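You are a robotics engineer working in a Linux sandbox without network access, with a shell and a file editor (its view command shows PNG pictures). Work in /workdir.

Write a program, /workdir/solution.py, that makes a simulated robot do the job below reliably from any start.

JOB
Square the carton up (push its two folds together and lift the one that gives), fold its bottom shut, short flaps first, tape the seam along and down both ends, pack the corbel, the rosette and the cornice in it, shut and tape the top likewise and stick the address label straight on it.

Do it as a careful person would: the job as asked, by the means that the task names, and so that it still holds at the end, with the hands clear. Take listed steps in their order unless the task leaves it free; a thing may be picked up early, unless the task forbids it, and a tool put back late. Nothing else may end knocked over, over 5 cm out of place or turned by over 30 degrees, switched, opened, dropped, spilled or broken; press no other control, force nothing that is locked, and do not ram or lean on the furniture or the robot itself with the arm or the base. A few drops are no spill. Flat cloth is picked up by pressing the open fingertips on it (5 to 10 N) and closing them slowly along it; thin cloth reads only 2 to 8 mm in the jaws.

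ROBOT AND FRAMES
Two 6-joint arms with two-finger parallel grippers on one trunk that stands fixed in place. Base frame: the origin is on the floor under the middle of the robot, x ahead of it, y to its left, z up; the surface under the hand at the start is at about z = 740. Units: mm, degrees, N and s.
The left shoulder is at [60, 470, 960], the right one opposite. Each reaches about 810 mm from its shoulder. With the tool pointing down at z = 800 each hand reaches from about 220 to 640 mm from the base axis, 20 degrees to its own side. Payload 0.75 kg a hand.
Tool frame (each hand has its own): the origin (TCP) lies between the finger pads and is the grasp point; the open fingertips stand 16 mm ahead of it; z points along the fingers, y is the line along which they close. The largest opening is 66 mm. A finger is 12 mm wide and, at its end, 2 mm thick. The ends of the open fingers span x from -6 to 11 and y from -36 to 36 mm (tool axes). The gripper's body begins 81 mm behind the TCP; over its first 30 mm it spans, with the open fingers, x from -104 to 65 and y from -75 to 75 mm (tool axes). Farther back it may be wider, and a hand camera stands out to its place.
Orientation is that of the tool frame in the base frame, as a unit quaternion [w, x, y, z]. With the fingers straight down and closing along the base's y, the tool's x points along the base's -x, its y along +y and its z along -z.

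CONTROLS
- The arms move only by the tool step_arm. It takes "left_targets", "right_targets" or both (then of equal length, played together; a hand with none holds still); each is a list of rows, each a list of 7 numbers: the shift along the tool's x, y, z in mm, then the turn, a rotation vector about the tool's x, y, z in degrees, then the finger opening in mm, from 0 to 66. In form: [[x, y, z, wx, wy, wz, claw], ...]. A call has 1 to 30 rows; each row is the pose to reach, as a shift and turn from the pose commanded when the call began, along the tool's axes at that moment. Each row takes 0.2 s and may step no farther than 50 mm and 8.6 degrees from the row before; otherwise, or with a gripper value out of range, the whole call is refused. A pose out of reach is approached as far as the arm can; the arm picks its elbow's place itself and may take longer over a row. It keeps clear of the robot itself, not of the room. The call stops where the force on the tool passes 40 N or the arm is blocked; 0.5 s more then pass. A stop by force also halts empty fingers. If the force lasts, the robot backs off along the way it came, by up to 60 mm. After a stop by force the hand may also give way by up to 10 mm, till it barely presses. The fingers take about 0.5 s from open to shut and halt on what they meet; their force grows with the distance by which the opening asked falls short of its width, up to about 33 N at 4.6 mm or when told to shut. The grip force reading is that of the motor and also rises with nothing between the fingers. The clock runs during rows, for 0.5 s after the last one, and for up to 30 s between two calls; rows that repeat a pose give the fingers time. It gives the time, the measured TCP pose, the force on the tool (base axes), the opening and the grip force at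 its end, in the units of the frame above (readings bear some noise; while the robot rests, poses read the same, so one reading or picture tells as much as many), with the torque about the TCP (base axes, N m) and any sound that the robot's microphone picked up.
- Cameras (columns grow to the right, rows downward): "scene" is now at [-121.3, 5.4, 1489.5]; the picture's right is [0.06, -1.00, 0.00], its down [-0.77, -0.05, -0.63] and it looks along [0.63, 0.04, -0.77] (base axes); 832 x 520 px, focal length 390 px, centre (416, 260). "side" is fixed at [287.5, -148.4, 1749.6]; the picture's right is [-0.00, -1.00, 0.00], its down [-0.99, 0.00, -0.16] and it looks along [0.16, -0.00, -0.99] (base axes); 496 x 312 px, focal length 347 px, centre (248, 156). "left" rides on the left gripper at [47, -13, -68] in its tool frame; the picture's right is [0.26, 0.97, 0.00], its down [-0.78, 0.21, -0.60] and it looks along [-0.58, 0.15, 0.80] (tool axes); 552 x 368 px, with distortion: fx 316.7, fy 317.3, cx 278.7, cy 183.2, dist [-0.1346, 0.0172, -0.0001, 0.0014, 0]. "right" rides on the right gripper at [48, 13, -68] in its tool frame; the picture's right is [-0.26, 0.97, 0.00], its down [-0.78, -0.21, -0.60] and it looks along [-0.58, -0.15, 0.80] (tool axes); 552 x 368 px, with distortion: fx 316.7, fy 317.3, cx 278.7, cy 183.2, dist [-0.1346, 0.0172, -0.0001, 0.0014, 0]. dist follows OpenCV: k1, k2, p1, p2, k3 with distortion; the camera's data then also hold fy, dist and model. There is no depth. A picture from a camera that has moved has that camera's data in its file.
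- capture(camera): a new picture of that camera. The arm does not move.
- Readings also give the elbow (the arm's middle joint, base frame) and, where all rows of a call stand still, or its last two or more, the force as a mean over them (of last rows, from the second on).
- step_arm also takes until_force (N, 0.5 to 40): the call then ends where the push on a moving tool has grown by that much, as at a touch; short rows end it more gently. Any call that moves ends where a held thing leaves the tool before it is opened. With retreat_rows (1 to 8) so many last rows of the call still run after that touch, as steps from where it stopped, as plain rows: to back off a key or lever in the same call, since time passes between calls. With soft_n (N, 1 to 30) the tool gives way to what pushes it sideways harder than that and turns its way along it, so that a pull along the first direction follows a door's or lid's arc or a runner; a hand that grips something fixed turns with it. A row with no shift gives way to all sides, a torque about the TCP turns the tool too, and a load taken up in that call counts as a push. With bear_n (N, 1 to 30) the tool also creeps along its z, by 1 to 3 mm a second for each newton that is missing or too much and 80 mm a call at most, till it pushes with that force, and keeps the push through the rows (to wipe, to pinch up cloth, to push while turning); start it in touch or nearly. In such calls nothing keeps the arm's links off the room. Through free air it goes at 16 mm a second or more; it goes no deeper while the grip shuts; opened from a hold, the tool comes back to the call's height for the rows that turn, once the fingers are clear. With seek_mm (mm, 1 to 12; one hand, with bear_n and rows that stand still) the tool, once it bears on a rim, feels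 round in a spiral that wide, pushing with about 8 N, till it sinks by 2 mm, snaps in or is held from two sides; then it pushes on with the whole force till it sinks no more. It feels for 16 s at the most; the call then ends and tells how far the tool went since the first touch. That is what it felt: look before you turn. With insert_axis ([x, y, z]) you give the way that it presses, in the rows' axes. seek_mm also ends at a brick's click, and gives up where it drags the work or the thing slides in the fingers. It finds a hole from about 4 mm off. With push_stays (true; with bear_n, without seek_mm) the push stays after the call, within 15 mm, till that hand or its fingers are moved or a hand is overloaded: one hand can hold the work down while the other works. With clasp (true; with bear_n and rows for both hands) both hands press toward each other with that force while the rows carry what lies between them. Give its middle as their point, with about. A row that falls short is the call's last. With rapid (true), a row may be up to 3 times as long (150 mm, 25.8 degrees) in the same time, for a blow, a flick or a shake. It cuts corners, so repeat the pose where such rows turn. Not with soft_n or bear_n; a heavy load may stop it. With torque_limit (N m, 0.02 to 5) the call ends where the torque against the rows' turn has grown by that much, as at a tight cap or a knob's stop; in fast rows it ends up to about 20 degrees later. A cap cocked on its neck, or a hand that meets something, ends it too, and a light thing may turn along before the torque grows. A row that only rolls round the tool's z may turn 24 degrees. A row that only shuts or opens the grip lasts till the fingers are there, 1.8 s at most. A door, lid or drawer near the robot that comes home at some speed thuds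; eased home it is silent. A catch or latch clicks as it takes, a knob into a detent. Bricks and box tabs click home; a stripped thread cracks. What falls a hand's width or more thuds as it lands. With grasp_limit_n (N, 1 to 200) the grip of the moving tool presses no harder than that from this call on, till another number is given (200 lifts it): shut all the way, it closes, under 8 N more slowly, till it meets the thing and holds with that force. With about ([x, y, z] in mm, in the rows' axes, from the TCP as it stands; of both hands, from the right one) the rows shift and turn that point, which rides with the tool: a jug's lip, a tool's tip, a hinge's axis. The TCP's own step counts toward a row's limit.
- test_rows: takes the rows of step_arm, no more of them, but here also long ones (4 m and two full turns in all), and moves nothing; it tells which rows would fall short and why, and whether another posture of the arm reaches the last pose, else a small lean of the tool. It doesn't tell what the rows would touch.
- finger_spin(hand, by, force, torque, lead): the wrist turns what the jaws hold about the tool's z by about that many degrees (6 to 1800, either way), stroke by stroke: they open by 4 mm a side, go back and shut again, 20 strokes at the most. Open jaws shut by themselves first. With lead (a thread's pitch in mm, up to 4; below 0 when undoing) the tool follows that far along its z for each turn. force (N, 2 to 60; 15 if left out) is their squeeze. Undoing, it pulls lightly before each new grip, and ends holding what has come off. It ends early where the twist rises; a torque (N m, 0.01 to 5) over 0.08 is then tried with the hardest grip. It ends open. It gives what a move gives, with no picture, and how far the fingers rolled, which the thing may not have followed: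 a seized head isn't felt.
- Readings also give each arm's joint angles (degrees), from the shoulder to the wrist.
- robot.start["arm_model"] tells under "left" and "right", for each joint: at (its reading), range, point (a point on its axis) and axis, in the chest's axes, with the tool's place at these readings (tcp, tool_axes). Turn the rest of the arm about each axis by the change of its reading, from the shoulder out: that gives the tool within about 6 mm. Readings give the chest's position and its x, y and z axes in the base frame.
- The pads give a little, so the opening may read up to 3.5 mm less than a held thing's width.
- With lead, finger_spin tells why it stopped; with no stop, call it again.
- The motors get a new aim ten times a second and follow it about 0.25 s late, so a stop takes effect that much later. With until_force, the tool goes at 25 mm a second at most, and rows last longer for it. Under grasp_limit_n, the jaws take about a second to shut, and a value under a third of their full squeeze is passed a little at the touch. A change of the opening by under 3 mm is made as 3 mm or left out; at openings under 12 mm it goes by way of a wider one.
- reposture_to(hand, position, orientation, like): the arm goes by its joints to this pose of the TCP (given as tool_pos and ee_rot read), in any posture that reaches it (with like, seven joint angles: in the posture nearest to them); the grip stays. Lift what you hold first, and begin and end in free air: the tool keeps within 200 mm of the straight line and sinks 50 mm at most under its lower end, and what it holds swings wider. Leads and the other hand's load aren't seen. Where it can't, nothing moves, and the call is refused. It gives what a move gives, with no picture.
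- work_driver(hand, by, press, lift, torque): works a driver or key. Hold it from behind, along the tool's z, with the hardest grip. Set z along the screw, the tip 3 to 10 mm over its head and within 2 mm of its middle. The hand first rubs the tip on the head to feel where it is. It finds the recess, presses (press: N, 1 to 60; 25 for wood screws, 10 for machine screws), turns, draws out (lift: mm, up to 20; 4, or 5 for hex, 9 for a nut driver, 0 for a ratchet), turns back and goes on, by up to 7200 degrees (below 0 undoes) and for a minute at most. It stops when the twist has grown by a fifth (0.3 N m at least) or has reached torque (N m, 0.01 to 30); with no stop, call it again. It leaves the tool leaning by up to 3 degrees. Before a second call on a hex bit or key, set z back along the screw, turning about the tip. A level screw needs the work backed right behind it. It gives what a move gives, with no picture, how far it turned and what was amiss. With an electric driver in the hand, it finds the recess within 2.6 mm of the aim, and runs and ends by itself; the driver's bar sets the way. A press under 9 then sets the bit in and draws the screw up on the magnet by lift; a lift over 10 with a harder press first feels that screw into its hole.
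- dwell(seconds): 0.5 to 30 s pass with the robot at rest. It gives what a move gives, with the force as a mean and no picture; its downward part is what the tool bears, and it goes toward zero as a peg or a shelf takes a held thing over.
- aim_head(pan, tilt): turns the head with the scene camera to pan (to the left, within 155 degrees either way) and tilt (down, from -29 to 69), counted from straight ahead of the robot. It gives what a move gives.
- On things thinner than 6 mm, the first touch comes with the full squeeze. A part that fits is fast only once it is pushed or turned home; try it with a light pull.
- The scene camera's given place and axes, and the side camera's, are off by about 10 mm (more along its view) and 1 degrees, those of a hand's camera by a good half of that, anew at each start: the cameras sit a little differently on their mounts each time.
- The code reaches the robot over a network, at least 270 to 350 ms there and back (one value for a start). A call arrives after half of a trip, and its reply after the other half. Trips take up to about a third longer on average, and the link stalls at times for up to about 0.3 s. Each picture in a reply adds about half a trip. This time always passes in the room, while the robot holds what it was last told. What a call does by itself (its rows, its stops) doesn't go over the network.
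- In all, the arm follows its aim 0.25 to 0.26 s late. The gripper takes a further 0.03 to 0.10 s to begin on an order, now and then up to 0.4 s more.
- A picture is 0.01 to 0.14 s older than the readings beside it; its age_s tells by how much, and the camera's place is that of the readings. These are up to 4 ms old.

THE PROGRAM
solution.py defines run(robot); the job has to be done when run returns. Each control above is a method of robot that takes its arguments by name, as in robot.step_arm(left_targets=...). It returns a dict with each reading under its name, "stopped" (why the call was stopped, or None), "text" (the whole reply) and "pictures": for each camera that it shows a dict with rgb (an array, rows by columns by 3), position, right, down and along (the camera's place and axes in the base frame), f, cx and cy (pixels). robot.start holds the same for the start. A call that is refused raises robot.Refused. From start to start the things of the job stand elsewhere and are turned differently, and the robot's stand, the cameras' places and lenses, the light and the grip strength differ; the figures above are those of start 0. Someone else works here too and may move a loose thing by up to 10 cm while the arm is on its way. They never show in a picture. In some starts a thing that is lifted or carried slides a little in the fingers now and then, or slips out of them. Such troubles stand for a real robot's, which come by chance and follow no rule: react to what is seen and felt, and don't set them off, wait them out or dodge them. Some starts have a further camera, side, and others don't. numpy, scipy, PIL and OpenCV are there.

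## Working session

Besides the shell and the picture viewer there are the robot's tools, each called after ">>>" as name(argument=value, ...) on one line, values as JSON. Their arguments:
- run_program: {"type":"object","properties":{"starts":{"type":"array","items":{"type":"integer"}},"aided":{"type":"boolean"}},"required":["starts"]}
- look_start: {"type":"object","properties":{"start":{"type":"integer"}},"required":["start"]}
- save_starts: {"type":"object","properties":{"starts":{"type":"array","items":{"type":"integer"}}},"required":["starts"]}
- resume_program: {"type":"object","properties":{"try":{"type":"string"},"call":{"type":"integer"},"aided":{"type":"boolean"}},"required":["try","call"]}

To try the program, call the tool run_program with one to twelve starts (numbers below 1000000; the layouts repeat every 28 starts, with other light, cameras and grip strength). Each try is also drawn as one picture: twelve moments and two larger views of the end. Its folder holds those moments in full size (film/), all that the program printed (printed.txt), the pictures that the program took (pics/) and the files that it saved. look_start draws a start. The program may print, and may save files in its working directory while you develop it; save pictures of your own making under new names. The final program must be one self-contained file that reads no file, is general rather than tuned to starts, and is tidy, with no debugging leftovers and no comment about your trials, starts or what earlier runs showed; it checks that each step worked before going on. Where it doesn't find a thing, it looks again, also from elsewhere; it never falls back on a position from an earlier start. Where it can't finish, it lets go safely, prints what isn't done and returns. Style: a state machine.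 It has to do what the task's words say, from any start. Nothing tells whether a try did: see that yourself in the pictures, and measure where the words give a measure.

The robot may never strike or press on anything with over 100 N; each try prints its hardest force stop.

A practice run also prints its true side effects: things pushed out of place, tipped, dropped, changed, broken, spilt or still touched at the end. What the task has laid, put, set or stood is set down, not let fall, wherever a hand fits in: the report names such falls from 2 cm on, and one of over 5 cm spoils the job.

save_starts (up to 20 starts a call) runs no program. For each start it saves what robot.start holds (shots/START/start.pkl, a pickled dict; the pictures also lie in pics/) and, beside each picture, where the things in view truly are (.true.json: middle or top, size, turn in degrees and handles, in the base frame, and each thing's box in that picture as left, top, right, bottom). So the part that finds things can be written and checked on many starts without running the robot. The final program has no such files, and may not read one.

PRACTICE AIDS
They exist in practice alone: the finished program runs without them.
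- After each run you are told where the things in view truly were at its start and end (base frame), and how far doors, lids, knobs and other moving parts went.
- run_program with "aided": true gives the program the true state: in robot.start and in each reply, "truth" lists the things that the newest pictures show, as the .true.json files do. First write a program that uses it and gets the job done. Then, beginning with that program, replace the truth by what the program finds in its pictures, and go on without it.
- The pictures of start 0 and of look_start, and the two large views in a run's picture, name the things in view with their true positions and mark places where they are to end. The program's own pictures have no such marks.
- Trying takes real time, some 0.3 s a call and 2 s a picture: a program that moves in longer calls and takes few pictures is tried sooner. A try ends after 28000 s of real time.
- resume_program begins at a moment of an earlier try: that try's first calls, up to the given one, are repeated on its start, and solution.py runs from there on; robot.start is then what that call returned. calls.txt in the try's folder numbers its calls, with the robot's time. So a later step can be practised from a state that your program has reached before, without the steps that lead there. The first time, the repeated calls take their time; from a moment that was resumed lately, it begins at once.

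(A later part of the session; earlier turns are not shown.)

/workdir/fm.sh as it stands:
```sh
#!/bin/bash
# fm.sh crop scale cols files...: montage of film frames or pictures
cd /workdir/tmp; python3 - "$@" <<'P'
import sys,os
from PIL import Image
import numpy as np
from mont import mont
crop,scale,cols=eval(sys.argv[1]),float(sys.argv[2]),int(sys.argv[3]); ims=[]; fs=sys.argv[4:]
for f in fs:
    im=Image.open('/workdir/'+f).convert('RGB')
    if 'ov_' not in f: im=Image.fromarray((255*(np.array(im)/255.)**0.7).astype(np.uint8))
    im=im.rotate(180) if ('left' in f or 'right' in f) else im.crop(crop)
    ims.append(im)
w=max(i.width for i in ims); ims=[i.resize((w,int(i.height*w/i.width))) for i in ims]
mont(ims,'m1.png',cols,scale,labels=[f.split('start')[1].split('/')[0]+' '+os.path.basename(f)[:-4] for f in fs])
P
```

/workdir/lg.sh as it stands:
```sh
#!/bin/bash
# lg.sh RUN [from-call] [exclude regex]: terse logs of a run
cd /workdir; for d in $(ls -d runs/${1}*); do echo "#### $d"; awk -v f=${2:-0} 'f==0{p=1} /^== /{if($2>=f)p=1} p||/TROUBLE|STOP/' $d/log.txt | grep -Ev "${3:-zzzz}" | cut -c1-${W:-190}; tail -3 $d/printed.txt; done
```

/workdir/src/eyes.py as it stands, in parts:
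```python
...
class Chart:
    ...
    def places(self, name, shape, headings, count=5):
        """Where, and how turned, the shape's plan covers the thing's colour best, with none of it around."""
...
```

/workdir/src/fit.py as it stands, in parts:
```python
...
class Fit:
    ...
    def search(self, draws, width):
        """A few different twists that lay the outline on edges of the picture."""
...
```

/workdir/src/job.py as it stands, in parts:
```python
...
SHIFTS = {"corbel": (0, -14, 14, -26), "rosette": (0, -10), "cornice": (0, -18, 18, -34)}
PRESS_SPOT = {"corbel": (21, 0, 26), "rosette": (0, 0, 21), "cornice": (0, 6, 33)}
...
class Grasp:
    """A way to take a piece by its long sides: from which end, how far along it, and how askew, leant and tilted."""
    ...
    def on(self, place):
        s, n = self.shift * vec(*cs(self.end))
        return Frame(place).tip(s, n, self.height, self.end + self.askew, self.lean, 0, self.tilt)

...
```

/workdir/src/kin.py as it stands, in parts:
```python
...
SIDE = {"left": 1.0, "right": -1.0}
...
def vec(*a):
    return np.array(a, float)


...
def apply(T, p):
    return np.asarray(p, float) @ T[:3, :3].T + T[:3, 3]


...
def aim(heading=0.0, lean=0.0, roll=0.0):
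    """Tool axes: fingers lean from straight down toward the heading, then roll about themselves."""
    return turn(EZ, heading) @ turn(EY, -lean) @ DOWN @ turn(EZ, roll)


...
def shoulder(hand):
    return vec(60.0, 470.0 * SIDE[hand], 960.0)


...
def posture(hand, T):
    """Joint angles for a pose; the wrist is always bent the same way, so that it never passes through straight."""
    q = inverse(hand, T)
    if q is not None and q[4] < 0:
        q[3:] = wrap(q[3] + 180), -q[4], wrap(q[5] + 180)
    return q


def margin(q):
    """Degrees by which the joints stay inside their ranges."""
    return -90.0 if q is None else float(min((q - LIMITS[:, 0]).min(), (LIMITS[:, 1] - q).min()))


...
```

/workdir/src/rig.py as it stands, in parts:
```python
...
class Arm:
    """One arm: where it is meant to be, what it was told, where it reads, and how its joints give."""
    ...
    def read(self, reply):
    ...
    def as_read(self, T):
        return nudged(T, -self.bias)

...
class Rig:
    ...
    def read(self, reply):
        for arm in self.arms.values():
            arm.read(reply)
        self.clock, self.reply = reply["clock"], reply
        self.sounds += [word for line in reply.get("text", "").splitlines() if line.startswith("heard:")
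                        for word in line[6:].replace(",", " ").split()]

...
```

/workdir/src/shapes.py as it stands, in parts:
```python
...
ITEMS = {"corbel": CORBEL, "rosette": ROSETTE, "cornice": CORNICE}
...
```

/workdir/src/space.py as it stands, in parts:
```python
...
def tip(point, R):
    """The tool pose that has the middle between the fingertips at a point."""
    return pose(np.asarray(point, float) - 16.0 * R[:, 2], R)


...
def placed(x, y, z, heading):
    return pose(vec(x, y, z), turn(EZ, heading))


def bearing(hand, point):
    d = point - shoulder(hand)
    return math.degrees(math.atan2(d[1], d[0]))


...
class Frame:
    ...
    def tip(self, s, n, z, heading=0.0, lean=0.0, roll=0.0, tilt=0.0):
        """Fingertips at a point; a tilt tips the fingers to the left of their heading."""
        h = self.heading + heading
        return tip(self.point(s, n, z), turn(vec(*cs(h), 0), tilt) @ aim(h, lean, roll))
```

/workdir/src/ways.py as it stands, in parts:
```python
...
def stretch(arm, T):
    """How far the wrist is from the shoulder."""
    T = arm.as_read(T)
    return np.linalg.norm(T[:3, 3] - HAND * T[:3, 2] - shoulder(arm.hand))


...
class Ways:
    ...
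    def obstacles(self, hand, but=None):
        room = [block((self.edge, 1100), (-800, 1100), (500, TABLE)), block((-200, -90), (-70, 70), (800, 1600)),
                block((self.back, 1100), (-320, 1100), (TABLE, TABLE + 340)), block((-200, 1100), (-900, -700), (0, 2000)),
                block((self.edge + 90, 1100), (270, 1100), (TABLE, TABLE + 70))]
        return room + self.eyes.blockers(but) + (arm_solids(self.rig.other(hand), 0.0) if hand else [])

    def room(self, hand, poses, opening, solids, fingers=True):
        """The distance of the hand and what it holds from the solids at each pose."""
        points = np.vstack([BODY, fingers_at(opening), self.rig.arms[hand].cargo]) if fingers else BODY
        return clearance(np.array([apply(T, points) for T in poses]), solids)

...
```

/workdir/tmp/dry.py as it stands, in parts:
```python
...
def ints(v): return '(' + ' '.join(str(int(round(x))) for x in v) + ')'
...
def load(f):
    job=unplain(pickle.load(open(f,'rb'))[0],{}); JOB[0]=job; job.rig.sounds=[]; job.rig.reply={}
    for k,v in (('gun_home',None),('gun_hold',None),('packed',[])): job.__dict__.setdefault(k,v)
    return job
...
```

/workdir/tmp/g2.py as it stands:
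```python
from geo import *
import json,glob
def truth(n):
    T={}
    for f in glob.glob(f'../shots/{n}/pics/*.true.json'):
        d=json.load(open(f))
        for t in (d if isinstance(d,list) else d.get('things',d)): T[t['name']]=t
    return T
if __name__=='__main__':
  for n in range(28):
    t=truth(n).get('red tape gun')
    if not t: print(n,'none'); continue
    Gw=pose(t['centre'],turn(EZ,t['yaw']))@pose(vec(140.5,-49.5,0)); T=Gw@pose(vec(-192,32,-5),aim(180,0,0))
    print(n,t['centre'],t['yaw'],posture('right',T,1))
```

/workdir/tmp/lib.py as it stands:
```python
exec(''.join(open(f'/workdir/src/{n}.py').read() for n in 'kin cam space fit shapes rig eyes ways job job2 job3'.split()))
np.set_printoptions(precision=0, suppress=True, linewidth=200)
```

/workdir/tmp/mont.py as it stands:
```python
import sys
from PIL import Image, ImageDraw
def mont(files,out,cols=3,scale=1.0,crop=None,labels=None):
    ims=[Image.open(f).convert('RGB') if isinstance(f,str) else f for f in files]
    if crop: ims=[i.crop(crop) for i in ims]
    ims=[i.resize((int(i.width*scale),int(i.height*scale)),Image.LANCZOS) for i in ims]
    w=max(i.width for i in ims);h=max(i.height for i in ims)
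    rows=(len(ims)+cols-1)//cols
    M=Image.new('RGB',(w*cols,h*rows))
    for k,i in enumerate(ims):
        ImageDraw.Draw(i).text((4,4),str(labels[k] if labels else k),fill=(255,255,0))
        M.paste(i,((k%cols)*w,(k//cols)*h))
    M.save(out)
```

```bash
cd /workdir; python3 - <<'E'
import json,pickle,glob
for k in range(28):
    T={}
    for f in glob.glob(f'/workdir/shots/{k}/pics/*.true.json'):
        for t in json.load(open(f))['things']: T[t['name']]=t
    if k==7: print(list(T)); print(T['red tape gun']); print(T['address label'])
    def f(n): 
        t=T.get(n); return '-' if not t else f"{t['centre'][0]:.0f},{t['centre'][1]:.0f},{t.get('yaw',0):.0f}"
    print(k,*[n[:3]+' '+f(n) for n in ('carton','red tape gun','address label','corbel','rosette','cornice')],sep=' | ')
E
ls tmp/*.py | tr '\n' ' '; cat tmp/w5.py
```

```text
0 | car 440,-190,-90 | red 448,-571,2 | add 635,-415,-90 | cor 402,-53,178 | ros 329,88,141 | cor 544,94,46
1 | car 490,-140,-90 | red - | add 685,-365,-90 | cor 469,24,97 | ros 401,153,155 | cor 613,31,-149
2 | car 430,-142,-98 | red 385,-496,-2 | add 631,-391,-93 | cor 248,121,62 | ros 432,38,-77 | cor 598,-45,-84
3 | car 412,-198,-89 | red 406,-546,2 | add 589,-370,-94 | cor 264,-5,-118 | ros 456,-22,-55 | cor 368,100,-101
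4 | car 312,-167,-96 | red - | add 614,-449,-93 | cor 574,-78,24 | ros 258,95,-159 | cor 452,85,-101
5 | car - | red 376,-496,5 | add 617,-387,-74 | cor 563,-39,-95 | ros 322,123,142 | cor 559,-196,-62
6 | car 390,-140,-90 | red - | add 585,-365,-90 | cor 280,93,-57 | ros 495,129,53 | cor 587,16,3
['carton', 'corbel', 'carton inside', 'rosette', 'cornice', 'address label', 'carton left bottom flap', 'carton left wall', 'brass wing nut', 'push knob', 'carton back bottom flap', 'carton front bottom flap', 'carton back wall', 'carton left top flap', 'green pillar']
tmp/c1.py tmp/dry.py tmp/dv.py tmp/e1.py tmp/e2.py tmp/e3.py tmp/f1.py tmp/g1.py tmp/g2.py tmp/g3.py tmp/geo.py tmp/hd.py tmp/jl.py tmp/k1.py tmp/kp.py tmp/kp2.py tmp/lay.py tmp/lib.py tmp/mont.py tmp/r1.py tmp/rp.py tmp/run.py tmp/run033.py tmp/run039.py tmp/run041.py tmp/run043.py tmp/run046.py tmp/sub.py tmp/summ.py tmp/t.py tmp/t1.py tmp/t2.py tmp/t3.py tmp/t4.py tmp/w1.py tmp/w2.py tmp/w3.py tmp/w4.py tmp/w5.py tmp/w6.py exec(open('/workdir/tmp/dry.py').read())
job=load("/workdir/runs/068_start17/mark_0595.pkl"); VERB[0]=2
run(job)Traceback (most recent call last):
  File "<stdin>", line 6, in <module>
KeyError: 'red tape gun'
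```

```bash
cd /workdir; ls runs/080_start7/pics | tail -8; ./fm.sh "(250,60,650,330)" 1.3 3 runs/080_start7/pics/*_scene.png 2>/dev/null; ./fm.sh "(230,60,630,330)" 1.25 3 runs/080_start7/ov_0099_scene.jpg runs/080_start7/ov_0130_scene.jpg runs/080_start7/ov_0108_right.jpg
```

```text
125_scene.json
125_scene.png
129_left.json
129_left.png
135_right.json
135_right.png
159_scene.json
159_scene.png
```

View /workdir/tmp/m1.png

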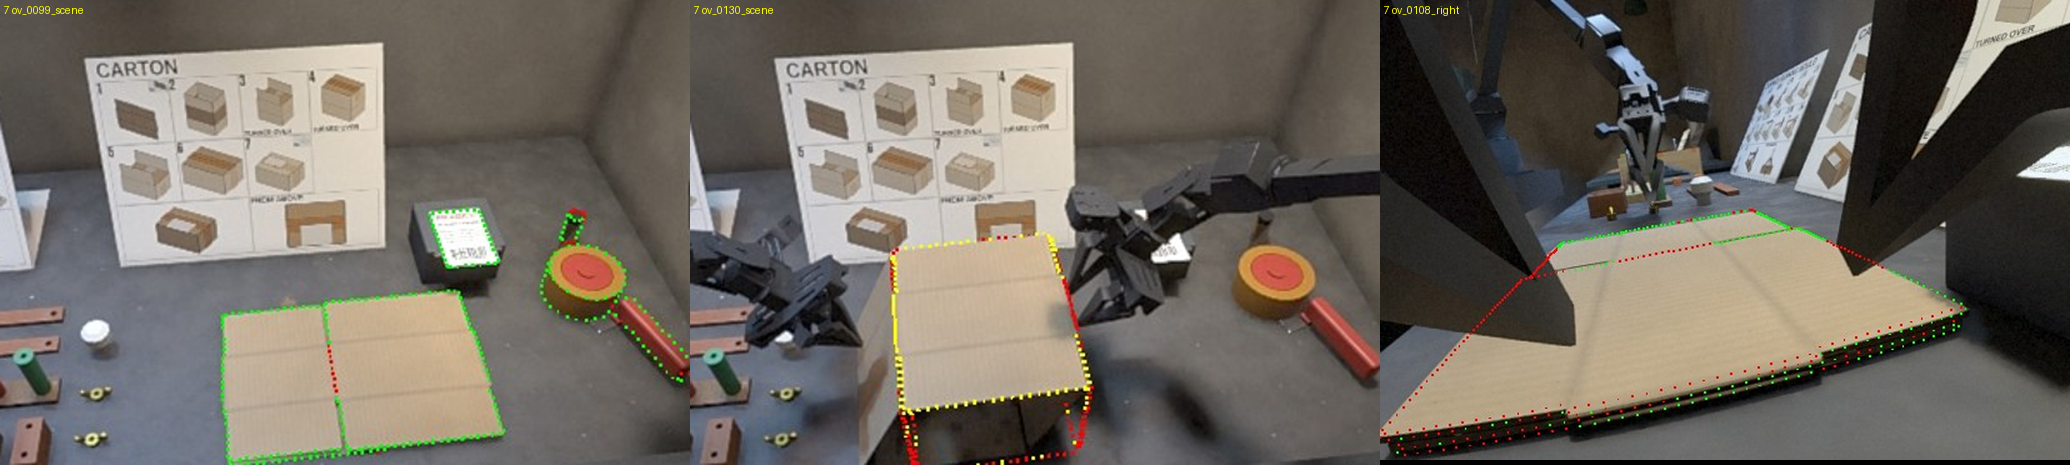

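```bash
cd /workdir; python3 - <<'E'
import glob,re,collections
d=collections.defaultdict(list)
for f in sorted(glob.glob('runs/*/log.txt')):
    m=re.search(r'^== (\d+) t\d+ clear_table',open(f).read(),re.M)
    if m:
        r=f.split('/')[1]; d[int(r.split('start')[1])%28].append(r[:3]+':'+m.group(1))
for k in range(28): print(k,d[k],end='; ')
E
cat src/cam.py; cat src/fit.py
```

```text
0 ['050:13', '080:13']; 1 ['080:12']; 2 ['050:13']; 3 ['080:13']; 4 ['080:12']; 5 []; 6 []; 7 ['080:12']; 8 []; 9 []; 10 []; 11 []; 12 []; 13 []; 14 []; 15 []; 16 []; 17 ['050:14', '051:14']; 18 []; 19 []; 20 []; 21 []; 22 ['080:13']; 23 []; 24 []; 25 ['050:12', '051:12']; 26 []; 27 []; 

class Camera:
    """A picture with the place and the lens of its camera."""

    def __init__(self, shot):
        self.rgb = np.ascontiguousarray(shot["rgb"])
        axes = np.array([shot["right"], shot["down"], shot["along"]], float).T
        self.T = pose(shot["position"], Rotation.from_matrix(axes).as_matrix())
        self.f = vec(shot["f"], shot.get("fy", shot["f"]))
        self.c = vec(shot["cx"], shot["cy"])
        self.dist = np.array(shot.get("dist", np.zeros(5)), float)

    def project(self, points):
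        p = apply(inv(self.T), points)
        n = p[..., :2] / np.maximum(p[..., 2:], 1e-3)
        k1, k2, p1, p2, k3 = self.dist
        x, y = n[..., 0], n[..., 1]
        r2 = np.minimum(x * x + y * y, 3.0)
        radial = 1 + r2 * (k1 + r2 * (k2 + r2 * k3))
        u = x * radial + 2 * p1 * x * y + p2 * (r2 + 2 * x * x)
        v = y * radial + p1 * (r2 + 2 * y * y) + 2 * p2 * x * y
        return np.stack([u, v], -1) * self.f + self.c - 0.5

    def rays(self, pixels):
        K = np.array([[self.f[0], 0, self.c[0]], [0, self.f[1], self.c[1]], [0, 0, 1]])
        n = cv2.undistortPoints(np.asarray(pixels, float).reshape(-1, 1, 2) + 0.5, K, self.dist)[:, 0]
        return np.c_[n, np.ones(len(n))] @ self.T[:3, :3].T

    def on_level(self, pixels, z):
        d = self.rays(pixels)
        return self.T[:3, 3] + d * ((z - self.T[2, 3]) / d[:, 2])[:, None]

    def sample(self, points, image=None):
        uv = self.project(points).astype(np.float32)
        return cv2.remap(self.rgb if image is None else image, uv[..., 0], uv[..., 1], cv2.INTER_LINEAR)


class Solid:
    """A convex body between two polygons with the same number of corners."""

    def __init__(self, base, top):
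        self.base, self.top = np.array(base, float), np.array(top, float)
        k = len(self.base)
        i, j = np.arange(k), (np.arange(k) + 1) % k
        self.corners = P = np.vstack([self.base, self.top])
        normals = np.vstack([np.cross(P[k + j] - P[i], P[k + i] - P[j])]
                            + [np.cross(Q[i], Q[j]).sum(0) for Q in (self.base - P[0], self.top - P[k])])
        anchors = P[np.r_[i, 0, k]]
        outward = np.sign(((anchors - P.mean(0)) * normals).sum(1))
        self.normals = normals * (outward / np.linalg.norm(normals, axis=1))[:, None]
        self.offsets = (self.normals * anchors).sum(1)
        self.edges = np.vstack([np.c_[i, j, i, 0 * i + k], np.c_[k + i, k + j, i, 0 * i + k + 1], np.c_[j, k + j, i, j]])

    def moved(self, T):
        return Solid(apply(T, self.base), apply(T, self.top))

    def holds(self, points):
        return (points @ self.normals.T < self.offsets).all(1)

    def hit(self, eye, rays):
        """At which multiple of each ray it enters the body; infinite where it misses."""
        slope = rays @ self.normals.T
        t = (self.offsets - self.normals @ eye) / np.where(np.abs(slope) < 1e-9, 1e-9, slope)
        enter, leave = np.where(slope < 0, t, 0).max(1), np.where(slope < 0, np.inf, t).min(1)
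        return np.where(enter < leave, enter, np.inf)


def block(x, y, z):
    return Solid(*[[(x[0], y[0], h), (x[1], y[0], h), (x[1], y[1], h), (x[0], y[1], h)] for h in z])


def drum(x, y, radius, z, sides=20):
    return Solid(*[[(x + radius * cs(a)[0], y + radius * cs(a)[1], h) for a in np.arange(sides) * 360 / sides] for h in z])


def rod(a, b, radius):
    z = unit(b - a)
    x = unit(np.cross(z, (0.01, 0.02, 1.0)))
    return drum(0, 0, radius, (-radius / 2, np.linalg.norm(b - a) + radius / 2), 6).moved(pose(a, np.c_[x, np.cross(z, x), z]))


def nearest(solids, eye, rays):
    return np.min([s.hit(eye, rays) for s in solids] + [np.full(len(rays), np.inf)], axis=0)


class Shape:
    """Solids, and the mix of the logarithms of red, green and blue in which they stand out.

    inner weighs the edges inside the outline, doubt those on it where the colours step the wrong way.
    """

    def __init__(self, solids, paint, inner=0.5, doubt=0.0):
        self.solids, self.paint, self.inner, self.doubt = solids, np.float32(paint), inner, doubt

    def at(self, T):
        return [s.moved(T) for s in self.solids]


class Outline:
    """Points on the edges of a shape that a camera sees, with how they move as the shape does."""

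    def __init__(self, camera, shape, T, blockers=(), spacing=4.0, most=450):
        eye = apply(inv(T), camera.T[:3, 3])
        pixel = max(np.linalg.norm(s.corners.mean(0) - eye) for s in shape.solids) / camera.f[0]
        points, along, outward, creased = [], [], [], []
        for s in shape.solids:
            facing = s.normals @ eye > s.offsets
            for a, b, f, g in s.edges:
                crease = facing[f] and facing[g] and s.normals[f] @ s.normals[g] < 0.6
                d = s.corners[b] - s.corners[a]
                n = round(np.linalg.norm(d) / (spacing * pixel))
                if n and (facing[f] != facing[g] or crease):
                    side = unit(np.cross(d, s.corners[a] - eye))
                    line = s.corners[a] + np.outer((np.arange(n) + 0.5) / n, d)
                    lean = (s.normals[f] - s.normals[g]) * 0.8
                    points.append(line)
                    creased.append(crease & ~np.any([o.holds(line + k * lean) for o in shape.solids for k in (-1, 1)], 0))
                    along += [unit(d)] * n
                    outward += [side * np.sign(side @ (s.corners[a] - s.corners.mean(0)))] * n
        P, along, outward, creased = np.vstack(points), np.array(along), np.array(outward), np.concatenate(creased)
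        rays = P - eye
        far = np.linalg.norm(rays, axis=1)
        seen = (nearest(shape.solids, eye, rays) > 1 - 0.8 / far) & (apply(inv(camera.T) @ T, P)[:, 2] > 25)
        seen &= nearest(blockers, camera.T[:3, 3], rays @ T[:3, :3].T) > 1
        close = nearest(shape.solids, eye, rays + outward * (far * 0.3 / camera.f[0])[:, None])
        beyond = nearest(shape.solids, eye, rays + outward * (far * 3.0 / camera.f[0])[:, None])
        outer = np.isinf(close) & np.isinf(beyond)
        clear = np.minimum(np.abs(close - 1), np.abs(beyond - 1)) * far > 6
        seen &= outer | ((shape.inner > 0) & (clear | creased))
        keep = np.flatnonzero(seen)
        keep = keep[::max(1, math.ceil(len(keep) / most))]
        self.camera, self.local, self.outer = camera, P[keep], outer[keep]
        self.along, self.outward = along[keep], outward[keep]
        self.weight = np.where(self.outer, 1.0, shape.inner)
        self.place(T)

    def place(self, T):
        P = apply(T, self.local)
        self.pixels = self.camera.project(P)
        flow = np.stack([self.camera.project(P + e) - self.pixels for e in np.eye(3)], -1)
        tangent, out = [np.einsum("nij,nj->ni", flow, v @ T[:3, :3].T) for v in (self.along, self.outward)]
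        self.tangent = tangent / (np.linalg.norm(tangent, axis=1)[:, None] + 1e-9)
        normal = self.tangent[:, ::-1] * (1, -1)
        self.normal = normal * np.sign((normal * out).sum(1))[:, None]
        self.flow = np.concatenate([flow, np.radians(np.cross((P - T[:3, 3])[:, None], flow))], -1)


class View:
    """A picture made ready for finding edges in it, with the parts masked that the robot hides."""

    TURNS = 16

    def __init__(self, camera, hiding=()):
        self.camera, self.soft = camera, 0.03 if camera.dist.any() else 0.045
        self.log = cv2.GaussianBlur(np.log(camera.rgb.astype(np.float32) + 12), (0, 0), 0.8)
        self.grey = self.log @ np.float32([0.33, 0.34, 0.33])
        h, w = self.grey.shape
        grid = np.stack(np.meshgrid(np.arange(1.5, w, 4), np.arange(1.5, h, 4)), -1)
        free = np.isinf(nearest(hiding, camera.T[:3, 3], camera.rays(grid))).reshape(grid.shape[:2])
        free = cv2.resize(free.astype(np.uint8), (w, h), interpolation=cv2.INTER_NEAREST)
        self.free = cv2.erode(free, np.ones((5, 5), np.uint8), borderValue=0).astype(np.float32)
        self.maps = {}

    @staticmethod
    def at(image, pixels):
        uv = pixels.astype(np.float32)
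        return cv2.remap(image, uv[..., 0], uv[..., 1], cv2.INTER_LINEAR)

    def responses(self, paint, reach):
        """For each direction of an outer, then of an inner edge: how near such an edge each pixel is."""
        key = (paint.tobytes(), reach)
        if key not in self.maps:
            if any(k[0] != key[0] for k in self.maps):
                self.maps.clear()
            layers, hidden = [], np.uint8(self.free == 0)
            for image, signed in ((self.log @ paint, True), (self.grey, False)):
                size, angle = cv2.cartToPolar(*(cv2.Sobel(image, cv2.CV_32F, *d, scale=-0.125) for d in ((1, 0), (0, 1))))
                strength = np.uint8(255 * size ** 2 / (size ** 2 + self.soft ** 2) * self.free)
                angle = np.uint8(angle * (255.9 / math.tau))
                for k in range(self.TURNS if signed else self.TURNS // 2):
                    cosine = np.cos((np.arange(256) / 256 - k / self.TURNS) * math.tau)
                    table = np.uint8(255 * np.clip((cosine if signed else np.abs(cosine)) * 6 - 4.7, 0, 1))
                    r = cv2.multiply(strength, cv2.LUT(angle, table), scale=1 / 255)
                    r = cv2.blur(cv2.dilate(r, np.ones((reach, reach), np.uint8)), (reach, reach))
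                    layers.append(cv2.copyTo(hidden * np.uint8(76), hidden, r))
            self.maps[key] = np.array(layers)
        return self.maps[key]

    def scores(self, outline, paint, twists, reach):
        maps = self.responses(paint, reach)
        some = slice(None, None, max(1, len(outline.local) // 110))
        normal, weight = outline.normal[some], outline.weight[some]
        layer = np.rint(np.arctan2(normal[:, 1], normal[:, 0]) / math.tau * self.TURNS).astype(int) % self.TURNS
        layer = np.where(outline.outer[some], layer, self.TURNS + layer % (self.TURNS // 2))
        u, v = [np.clip(outline.pixels[some, i] + 0.5 + twists @ outline.flow[some, i].T, 0, maps.shape[2 - i] - 1).astype(int)
                for i in (0, 1)]
        return maps[layer, v, u] @ weight / (255 * weight.sum())

    def edges(self, outline, shape, reach):
        """The offset of the best edge along each point's normal, its strength, and whether the point shows."""
        steps = np.arange(-reach - 3, reach + 3.1, 0.5)
        line = outline.pixels[:, None] + outline.normal[:, None] * steps[:, None]
        profile = sum(self.at(self.log, line + k * outline.tangent[:, None]) for k in (-1.5, 0, 1.5)) / 3
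        slope = np.linalg.norm(profile[:, 2:] - profile[:, :-2], axis=2)[:, 3:-3] / math.sqrt(3)
        step = (profile[:, :-8] - profile[:, 8:]) @ shape.paint
        gate = np.where(outline.outer[:, None], np.clip(step / 0.12, shape.doubt, 1), 1.0)
        peak = (slope[:, 1:-1] >= slope[:, :-2]) & (slope[:, 1:-1] > slope[:, 2:])
        strength = (gate * slope ** 2 / (slope ** 2 + self.soft ** 2))[:, 1:-1] * peak
        rows = np.arange(len(slope))
        k = np.argmax(strength * np.exp(-(steps[5:-5] / reach) ** 2), axis=1)
        a, b, c = (slope[rows, k + i] for i in range(3))
        offset = steps[5 + k] + 0.25 * np.clip((a - c) / np.minimum(a - 2 * b + c, -1e-6), -1, 1)
        shows = self.at(self.free, outline.pixels[:, None])[:, 0] > 0.5
        return offset, strength[rows, k] * shows, shows


class Fit:
    """Where a shape appears in a view, given a guess and the covariance of the twist by which that is off."""

    def __init__(self, view, shape, guess, spread, blockers=(), draws=3000):
        self.view, self.shape, self.guess, self.spread = view, shape, guess, spread
        self.twist, self.known, self.quality, self.count, self.score = np.zeros(6), np.zeros((6, 6)), 0.0, 0.0, 0.0
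        for width, share in ((1.3, 1.0), (0.5, 0.4)):
            self.outline = Outline(view.camera, shape, nudged(guess, self.twist), blockers)
            if len(self.outline.local) > 5:
                starts = self.search(int(draws * share), width) + [self.twist]
                self.score, self.twist, self.known, self.quality, self.count = max(map(self.refine, starts), key=lambda r: r[0])
        self.T = nudged(guess, self.twist)

    def search(self, draws, width):
        """A few different twists that lay the outline on edges of the picture."""
        rng, root = np.random.default_rng(0), np.linalg.cholesky(self.spread)
        z, z0 = rng.normal(size=(draws, 6)) * width, np.linalg.solve(root, self.twist)
        for reach, jitter in ((7, 0.3), (5, 0.15), (3, 0.0)):
            score = self.view.scores(self.outline, self.shape.paint, z @ root.T, reach) - 0.004 * ((z + z0) ** 2).sum(1)
            z = z[np.argsort(-score)[:max(1, draws // 40)]]
            if jitter:
                z = np.vstack([z] + [z + rng.normal(size=z.shape) * jitter * width * f for f in np.linspace(0.2, 1, 20)])
        starts = []
        for twist in z @ root.T + self.twist:
            if len(starts) < 2 and all(np.abs(self.outline.flow @ (twist - t)).mean() > 3 for t in starts):
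                starts.append(twist)
        return starts

    def refine(self, twist):
        o, prior = self.outline, np.linalg.inv(self.spread)
        for reach in (6, 4, 3, 2):
            o.place(nudged(self.guess, twist))
            offset, strength, shows = self.view.edges(o, self.shape, reach)
            J, change = np.einsum("ni,nij->nj", o.normal, o.flow), np.zeros(6)
            for scale in (0.6, 0.4, 0.3):
                miss = offset - J @ change
                w = o.weight * strength / (1 + (miss / (scale * reach)) ** 2) ** 2
                w *= min(1.0, 40.0 / (w.sum() + 1e-6))
                known = J.T @ (J * w[:, None])
                change = np.linalg.solve(known + prior, J.T @ (w * offset) - prior @ twist)
            twist = twist + change
        found = (o.weight * strength * np.exp(-((offset - J @ change) / 1.3) ** 2)).sum()
        shown = (o.weight * shows).sum()
        score = (found + 0.3 * (o.weight.sum() - shown)) / o.weight.sum() - 0.004 * twist @ prior @ twist
        return score, twist, known, found / max(shown, 1.0), found
```

```bash
cd /workdir; ls -d runs/* | sed 's/runs.//; s/_start/ /' | awk '{a[$1]=a[$1]" "$2} END{for(k in a) if (length(a[k])>4) print k":"a[k]}' | sort; cat tmp/lay.py | head -20; ls runs/049_start5 2>/dev/null | head; du -sh runs; df -h /workdir | tail -1
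```

```text
049: 0 1 2 3
050: 0 17 2 25
051: 17 25
080: 0 1 22 3 4 7
from dv import *
from g2 import truth
ims=[]
for n in range(28):
    t=truth(n); k=0.34
    im=Image.new('RGB',(int(1100*k),int(700*k)),'white'); d=ImageDraw.Draw(im)
    def P(x,y): return ((400-y)*k,(850-x)*k)
    for x in range(200,900,100): d.line([P(x,450),P(x,-700)],fill=(225,225,225))
    for y in range(-700,500,100): d.line([P(150,y),P(850,y)],fill=(225,225,225) if y else (150,150,150))
    for nm,o in t.items():
        if 'size' not in o or 'yaw' not in o: continue
        c=o.get('centre') or o.get('top'); 
        if c is None: continue
        a,b=o['size'][0]/2,o['size'][1]/2; R=turn(EZ,o['yaw'])[:2,:2]
        if nm=='carton': pts=[(-105,-123),(255,-123),(255,123),(-105,123)]
        elif nm.startswith('carton'): continue
        else: pts=[(-a,-b),(a,-b),(a,b),(-a,b)]
        col={'corbel':'blue','rosette':'magenta','cornice':'orange','carton':'brown','red tape gun':'red','address label':'green'}.get(nm,'gray')
        d.polygon([P(*(R@p+c[:2])) for p in pts],outline=col,fill=col if nm in('corbel','rosette','cornice') else None)
    d.text((2,2),str(n),fill='black'); ims.append(im)
1.7G	runs
/dev/vda        252G  3.4G   78G   5% /
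```

```bash
cd /workdir; W=170 ./lg.sh 080_start1 50 bear; cat > tmp/w7.py <<'E'
exec(open('/workdir/tmp/dry.py').read())
job=load("/workdir/runs/080_start1/mark_0084.pkl"); name='cornice'
place, solids = job.eyes.places[name], job.ways.obstacles(None, name)
print(place, job.ways.edge, job.ways.back, job.eyes.errors)
spot = apply(place, PRESS_SPOT[name])
for hand in SIDE:
  for lean in range(26,62,3):
    arm=job.rig.arms[hand]; T=tip(spot, aim(bearing(hand, spot), lean)); q=posture(hand,arm.as_read(T))
    print(hand,lean,round(stretch(arm,T)),q, job.ways.room(hand,[T],66,solids).round())
E
python3 tmp/w7.py; ./fm.sh "(230,40,630,310)" 1.25 3 runs/080_start1/ov_0012_scene.jpg $(ls runs/080_start1/ov_* | tail -2)
```

```text
#### runs/080_start1
== 56 t110 clear_table
  60 l cornice ok q0.64 n160 at(617 34 740) h-149 tw(10 4 1 1 -1 1) err(4 3 0) 0
  68 l cornice ok q0.66 n144 at(614 -5 740) h-139 tw(53 7 1 1 0 10) err(10 6 0) -0
== 69 t139 clear_table
  73 r cornice ok q0.73 n142 at(613 -9 740) h-140 tw(-1 -8 -2 0 -1 -1) err(9 2 0) -1
  83 r cornice ok q0.74 n143 at(620 -7 740) h-139 tw(63 -45 -1 0 0 1) err(8 -2 0) 0
== 84 t170 clear_table
TROUBLE Trouble('the cornice is out of reach') clear_table:1378 draw_near:1348
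bias scene [ 7.9 -3.8 -9.2 -0.3 -0.3 -0.1] left [-0.5  2.2  2.2  0.9 -1.5 -0.4] right [-1.4  3.7  2.9  0.5 -0.4 -1. ] cpu 15
[[ -1.   1.  -0. 620.]
 [ -1.  -1.  -0.  -7.]
 [ -0.  -0.   1. 740.]
 [  0.   0.   0.   1.]] 292.0 757.0 {'scene': array([ 8., -4., -9., -0., -0., -0.]), 'left': array([-0.,  2.,  2.,  1., -1., -0.]), 'right': array([-1.,  4.,  3.,  1., -0., -1.]), 'glance': array([-2.,  2.,  1., -0.,  0.,  0.])}
left 26 650 None [21.]
left 29 640 None [21.]
left 32 630 None [21.]
left 35 621 None [21.]
left 38 612 None [20.]
left 41 603 [40. 76. 22.  2. 42. -0.] [20.]
left 44 595 [40. 71. 33.  2. 33. -0.] [20.]
left 47 588 [40. 69. 39.  2. 25. -1.] [20.]
left 50 581 [40. 67. 44.  3. 19. -1.] [19.]
left 53 575 [40. 66. 48.  4. 13. -2.] [19.]
left 56 569 [40. 66. 51.  6.  8. -4.] [19.]
left 59 564 [ 40.  65.  54.  17.   2. -15.] [16.]
right 26 634 None [27.]
right 29 623 None [27.]
right 32 614 None [27.]
right 35 604 [38. 76. 20.  1. 50. -2.] [27.]
right 38 595 [38. 70. 33.  1. 40. -2.] [27.]
right 41 587 [38. 67. 40.  2. 32. -3.] [27.]
right 44 579 [38. 65. 46.  2. 26. -4.] [27.]
right 47 572 [38. 64. 50.  3. 20. -4.] [27.]
right 50 565 [38. 63. 54.  5. 14. -6.] [23.]
right 53 558 [ 38.  62.  57.   9.   8. -10.] [18.]
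right 56 553 [ 38.  62.  60.  24.   3. -26.] [13.]
right 59 548 [  38.   62.   62.  146.    3. -147.] [7.]Traceback (most recent call last):
  File "<stdin>", line 7, in <module>
    fp = builtins.open(filename, "rb")
FileNotFoundError: [Errno 2] No such file or directory: '/workdir/runs/080_start1/ov_0012_scene.jpg'
```

View /workdir/tmp/m1.png

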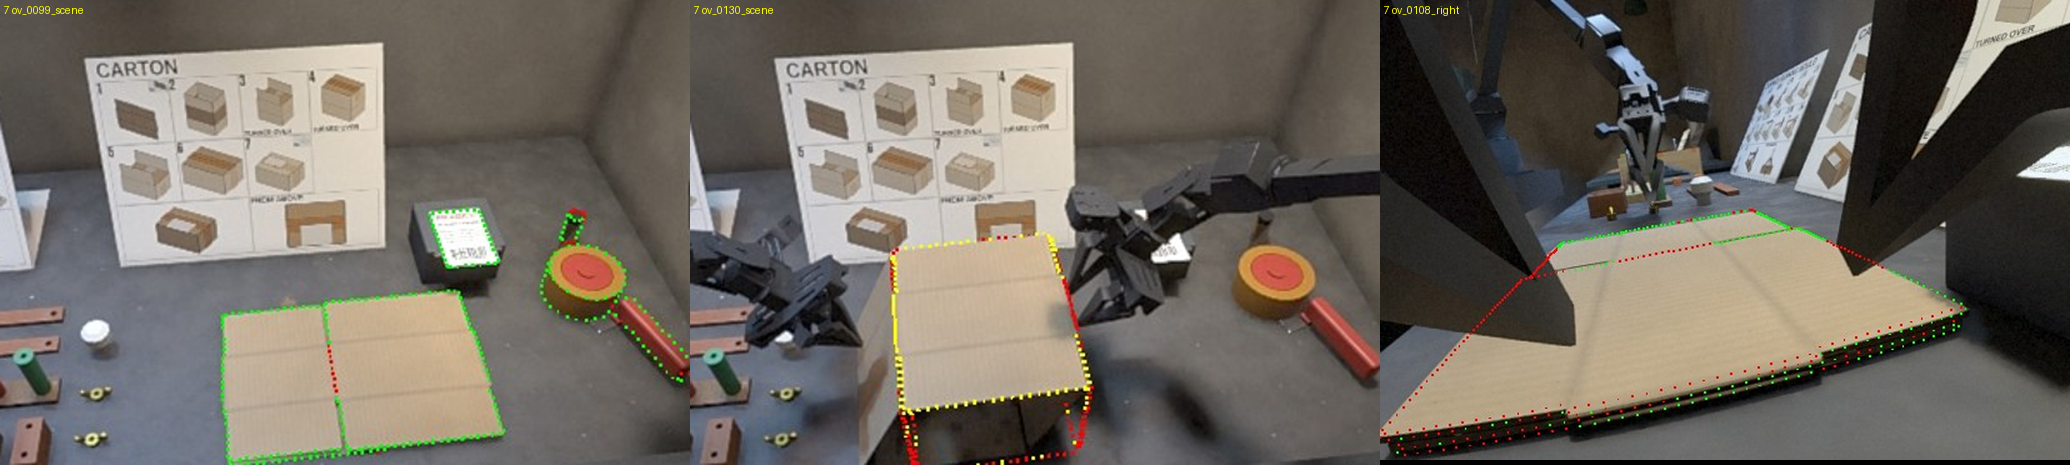

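```bash
cd /workdir/tmp; cat g2.py | head -20; cat > w8.py <<'E'
exec(open('/workdir/tmp/dry.py').read())
import json,glob
def truth(k):
    T={}
    for f in glob.glob(f'/workdir/shots/{k}/pics/*.true.json'):
        for t in json.load(open(f))['things']: T[t['name']]=t
    return T
if __name__=='__main__':
  for k in range(28):
    T=truth(k); s=''
    for n in ('carton','red tape gun','address label'):
        t=T.get(n); s+= ' '+n[:3]+('-' if not t else ints(t['centre'][:2]+[t['yaw']]))
    for n in ITEMS:
        t=T.get(n)
        if not t: s+=f' {n}-'; continue
        r=min(np.hypot(*(vec(*t['centre'])-shoulder(h))[:2]) for h in SIDE)
        if r>625: s+=f" | {n}{ints(t['centre'][:2]+[t['yaw']])} r{r:.0f}"
    print(k,s)
E
python3 w8.py; grep -h -B1 -A3 "bear" ../runs/051_start17/log.txt ../runs/051_start25/log.txt ../runs/050_start2/log.txt | cut -c1-130 | grep -v "^--" | head -30
```

```text
from geo import *
import json,glob
def truth(n):
    T={}
    for f in glob.glob(f'../shots/{n}/pics/*.true.json'):
        d=json.load(open(f))
        for t in (d if isinstance(d,list) else d.get('things',d)): T[t['name']]=t
    return T
if __name__=='__main__':
  for n in range(28):
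    t=truth(n).get('red tape gun')
    if not t: print(n,'none'); continue
    Gw=pose(t['centre'],turn(EZ,t['yaw']))@pose(vec(140.5,-49.5,0)); T=Gw@pose(vec(-192,32,-5),aim(180,0,0))
    print(n,t['centre'],t['yaw'],posture('right',T,1))
0  car(440 -190 -90) red(448 -571 2) add(635 -415 -90)
1  car(490 -140 -90) red- add(685 -365 -90) | cornice(613 31 -149) r706
2  car(430 -142 -98) red(385 -496 -2) add(631 -391 -93) | cornice(598 -45 -84) r686
3  car(412 -198 -89) red(406 -546 2) add(589 -370 -94)
4  car(312 -167 -96) red- add(614 -449 -93) | corbel(574 -78 24) r646
5  car- red(376 -496 5) add(617 -387 -74) | corbel(563 -39 -95) r662
6  car(390 -140 -90) red- add(585 -365 -90) | cornice(587 16 3) r696
7  car(400 -112 -89) red- add(566 -309 -89)
8  car(446 -159 -80) red- add(667 -334 -96) | rosette(588 13 -171) r698
9  car(397 -114 -69) red- add(630 -376 -83) | cornice(581 -1 171) r701
10  car(390 -140 -90) red(398 -521 2) add(585 -365 -90) | cornice(566 -45 -115) r661
11  car(390 -140 -90) red- add(585 -365 -90) | cornice(592 1 61) r709
12  car(329 -154 -85) red(398 -521 2) add(585 -365 -90) | rosette(573 8 160) r690
13  car(390 -140 -90) red- add(585 -365 -90) | cornice(527 41 85) r634
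14  car(454 -149 -94) red(474 -489 7) add(702 -372 -94) | rosette(622 -7 82) r728
15  car- red(449 -521 2) add(635 -365 -90) | corbel(631 -51 -94) r708 | cornice(644 -221 -154) r635
16  car(344 -169 -79) red(384 -504 9) add(615 -380 -101) | cornice(557 -24 139) r668
17  car(397 -106 -80) red(404 -468 8) add(627 -389 -93) | corbel(592 59 -117) r672
18  car(353 -146 -86) red- add(571 -373 -91) | cornice(586 67 -127) r663
19  car(302 -97 -94) red(373 -480 9) add(643 -368 -90)
20  car- red- add(644 -379 -97) | cornice(588 -65 -89) r665
21  car- red(395 -491 -11) add(617 -372 -101) | cornice(548 73 -180) r629
22  car(445 -141 -90) red- add(712 -310 -97) | cornice(637 111 123) r680
23  car(440 -140 -90) red- add(635 -365 -90) | cornice(612 49 116) r694
24  car(390 -140 -90) red- add(585 -365 -90) | cornice(602 -53 174) r684
25  car- red(398 -521 2) add(585 -365 -90) | rosette(615 -47 -108) r698
26  car(440 -140 -90) red(448 -521 2) add(635 -365 -90) | rosette(663 -99 -153) r708
27  car(391 -169 -64) red(432 -497 13) add(670 -378 -98) | rosette(550 22 14) r664 | cornice(654 -224 -132) r643
  51 l corbel ok q0.49 n72 at(596 59 740) h-117 tw(4 2 1 -1 0 0) err(4 0 0) -0
   bear clock: 119.5 | left_tool_pos: [537.5, 79.1, 784.5] | left_ee_rot: [0.278, 0.284, 0.911, -0.108] | left_ft_force: [10.2, -9
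  60 l corbel ok q0.54 n87 at(569 87 740) h-142 tw(27 -18 -1 -1 0 -25) err(8 3 0) 0
== 61 t128 clear_table
  66 l corbel ok q0.56 n98 at(567 85 740) h-142 tw(-4 -4 -1 0 0 0) err(6 1 0) -0
   bear clock: 149.4 | left_tool_pos: [532.5, 133.7, 786.5] | left_ee_rot: [0.121, 0.31, 0.941, -0.057] | left_ft_force: [8.8, -11
  74 l corbel ok q0.56 n86 at(562 142 740) h-160 tw(8 -11 -2 0 0 -18) err(4 -2 0) -0
== 75 t157 clear_table
  take corbel left end 180 shift 0 askew 0 lean 14 tilt 0
  102 s label ok q0.98 n44 at(620 -387 815) h-94 tw(0 0 0 0 0 0) err(-7 2 0) -1
   bear clock: 230.4 | left_tool_pos: [391.8, -4.1, 767.0] | left_ee_rot: [0.095, 0.423, 0.899, -0.068] | left_ft_force: [4.7, -11
   bear clock: 234.1 | left_tool_pos: [431.3, 46.3, 766.9] | left_ee_rot: [0.088, 0.382, 0.919, -0.051] | left_ft_force: [-9.5, 8.
== 113 t237 lay_out
  117 s carton ok q0.90 n129 at(433 -104 740) h-1 tw(-7 -19 0 0 0 -1) err(23 76 0) -11?
  117 s gun ok q0.77 n62 at(543 -494 769) h7 tw(0 0 0 0 0 0) err(-7 4 0) -1
  117 s label ok q0.98 n44 at(620 -387 815) h-94 tw(0 0 0 0 0 0) err(-7 2 0) -1
   bear clock: 272.5 | left_tool_pos: [443.1, 44.6, 767.2] | left_ee_rot: [0.098, 0.375, 0.92, -0.057] | left_ft_force: [-14.7, 14
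== 128 t276 lay_out
  132 s carton ok q0.91 n129 at(444 -95 740) h1 tw(4 -10 0 0 0 1) err(34 85 0) -9?
  132 s gun ok q0.76 n61 at(543 -494 769) h7 tw(0 0 0 0 0 0) err(-7 4 0) -1
  47 r rosette ok q0.80 n102 at(610 -42 740) h-17 tw(-2 9 -5 1 0 0) err(-5 5 0) 1
   bear clock: 112.4 | left_tool_pos: [329.4, 403.2, 1039.0] | left_ee_rot: [0.068, 0.12, 0.99, -0.003] | left_ft_force: [-0.6, 0.
  58 r rosette ok q0.82 n103 at(611 -97 739) h-16 tw(12 14 -5 1 1 1) err(-9 14 -1) 2
== 59 t121 clear_table
  take rosette right end 90 shift -10 askew 0 lean 32 tilt -6
  89 l cornice ok q0.54 n102 at(578 82 740) h51 tw(9 -3 -2 0 -1 0) err(0 3 0) 1
   bear clock: 185.1 | left_tool_pos: [539.2, 157.9, 757.5] | left_ee_rot: [0.158, 0.34, 0.925, -0.057] | left_ft_force: [11.4, -7
  98 l cornice NO q0.29 n41 at(544 141 740) h51 tw(33 -44 -3 0 0 -8) err(-22 39 0) 8
  101 s cornice ok q0.62 n40 at(570 100 740) h40 tw(-1 -1 0 0 0 0) err(4 -2 0) -3
== 102 t198 clear_table
```

```bash
cd /workdir/tmp; cat > w9.py <<'E'
from w8 import *
class A: pass
def mk(hand):
    a=Arm(hand); return a
def ease(arm,T,m):
    q=posture(arm.hand,T); return q is not None and margin(q)>m and q[4]>(18 if m>5 else 13) and stretch(arm,T)<(590 if m>5 else 596)
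for k in range(28):
    T=truth(k)
    for n in ITEMS:
        t=T.get(n)
        if not t: continue
        r=min(np.hypot(*(vec(*t['centre'])-shoulder(h))[:2]) for h in SIDE)
        if r<655: continue
        place=placed(*t['centre'][:2],740,t['yaw']); out=[]
        for m,shifts,ask in ((6,SHIFTS[n],(0,7,-7,14,-14)),(3,SHIFTS[n],(0,7,-7,14,-14)),(3,{'rosette':(-14,),'corbel':(-32,),'cornice':(-43,)}[n],(0,7,-7,14,-14)+((21,-21) if n!='rosette' else ()))):
            best=None
            for g in sorted([Grasp(*g) for g in itertools.product(SIDE,range(0,360,90 if n=='rosette' else 180),shifts,ask,range(2,57,3),(0,-6,6))],key=lambda g:g.cost):
                if ease(mk(g.hand),g.on(place),m): best=g; break
            out.append('-' if not best else f'{best.hand[0]} sh{best.shift} a{best.askew} l{best.lean} t{best.tilt}')
        print(k,n,round(r),out)
E
python3 w9.py
```

```text
1 cornice 706 ['r sh-34 a0 l47 t0', 'r sh-18 a0 l53 t0', 'r sh-43 a0 l38 t0']
2 cornice 686 ['r sh-34 a-14 l35 t-6', 'r sh-34 a-14 l44 t0', 'r sh-43 a-14 l41 t0']
5 corbel 662 ['r sh-14 a0 l35 t0', 'r sh0 a0 l35 t0', 'r sh-32 a0 l23 t0']
6 cornice 696 ['l sh-34 a-7 l44 t0', 'l sh-18 a-7 l41 t0', 'l sh-43 a0 l41 t0']
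8 rosette 698 ['l sh0 a14 l50 t0', 'l sh0 a7 l50 t0', 'l sh-14 a7 l41 t0']
9 cornice 701 ['l sh-34 a0 l38 t0', 'l sh-18 a0 l41 t0', 'l sh-43 a0 l29 t0']
10 cornice 661 ['r sh0 a0 l26 t0', 'r sh0 a0 l23 t0', 'r sh-43 a0 l11 t0']
11 cornice 709 ['r sh-18 a0 l38 t0', 'r sh0 a0 l44 t0', 'r sh-43 a0 l26 t0']
12 rosette 690 ['l sh0 a0 l38 t0', 'l sh0 a0 l35 t0', 'l sh-14 a0 l29 t0']
14 rosette 728 ['-', 'l sh-10 a-14 l53 t-6', 'l sh-14 a-14 l47 t-6']
15 corbel 708 ['-', 'r sh-14 a-14 l44 t-6', 'r sh-32 a-14 l50 t0']
16 cornice 668 ['l sh0 a0 l38 t0', 'l sh0 a0 l35 t0', 'l sh-43 a0 l20 t0']
17 corbel 672 ['-', 'r sh-26 a-7 l50 t0', 'r sh-32 a0 l50 t0']
18 cornice 663 ['-', 'r sh-34 a0 l44 t0', 'r sh-43 a0 l38 t0']
20 cornice 665 ['r sh0 a-14 l38 t0', 'r sh0 a-7 l41 t0', 'r sh-43 a0 l35 t0']
22 cornice 680 ['l sh0 a0 l35 t0', 'l sh0 a0 l29 t0', 'l sh-43 a0 l17 t0']
23 cornice 694 ['l sh0 a0 l47 t0', 'l sh0 a0 l38 t0', 'l sh-43 a0 l23 t0']
24 cornice 684 ['r sh-18 a7 l41 t0', 'r sh-18 a0 l44 t0', 'r sh-43 a0 l29 t0']
25 rosette 698 ['r sh-10 a-7 l44 t0', 'r sh-10 a0 l44 t0', 'r sh-14 a0 l41 t0']
26 rosette 708 ['r sh0 a0 l41 t0', 'r sh0 a0 l38 t0', 'r sh-14 a0 l32 t0']
27 rosette 664 ['l sh0 a0 l32 t0', 'l sh0 a0 l26 t0', 'l sh-14 a0 l23 t0']
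```

```bash
cd /workdir; python3 -c "
from PIL import Image
import numpy as np
im=Image.open('runs/080_start4/film.png').convert('RGB').crop((0,600,1280,1000))
Image.fromarray((255*(np.array(im)/255.)**0.7).astype(np.uint8)).resize((1920,600)).save('tmp/m1.png')"
```

```text
(no output)
```

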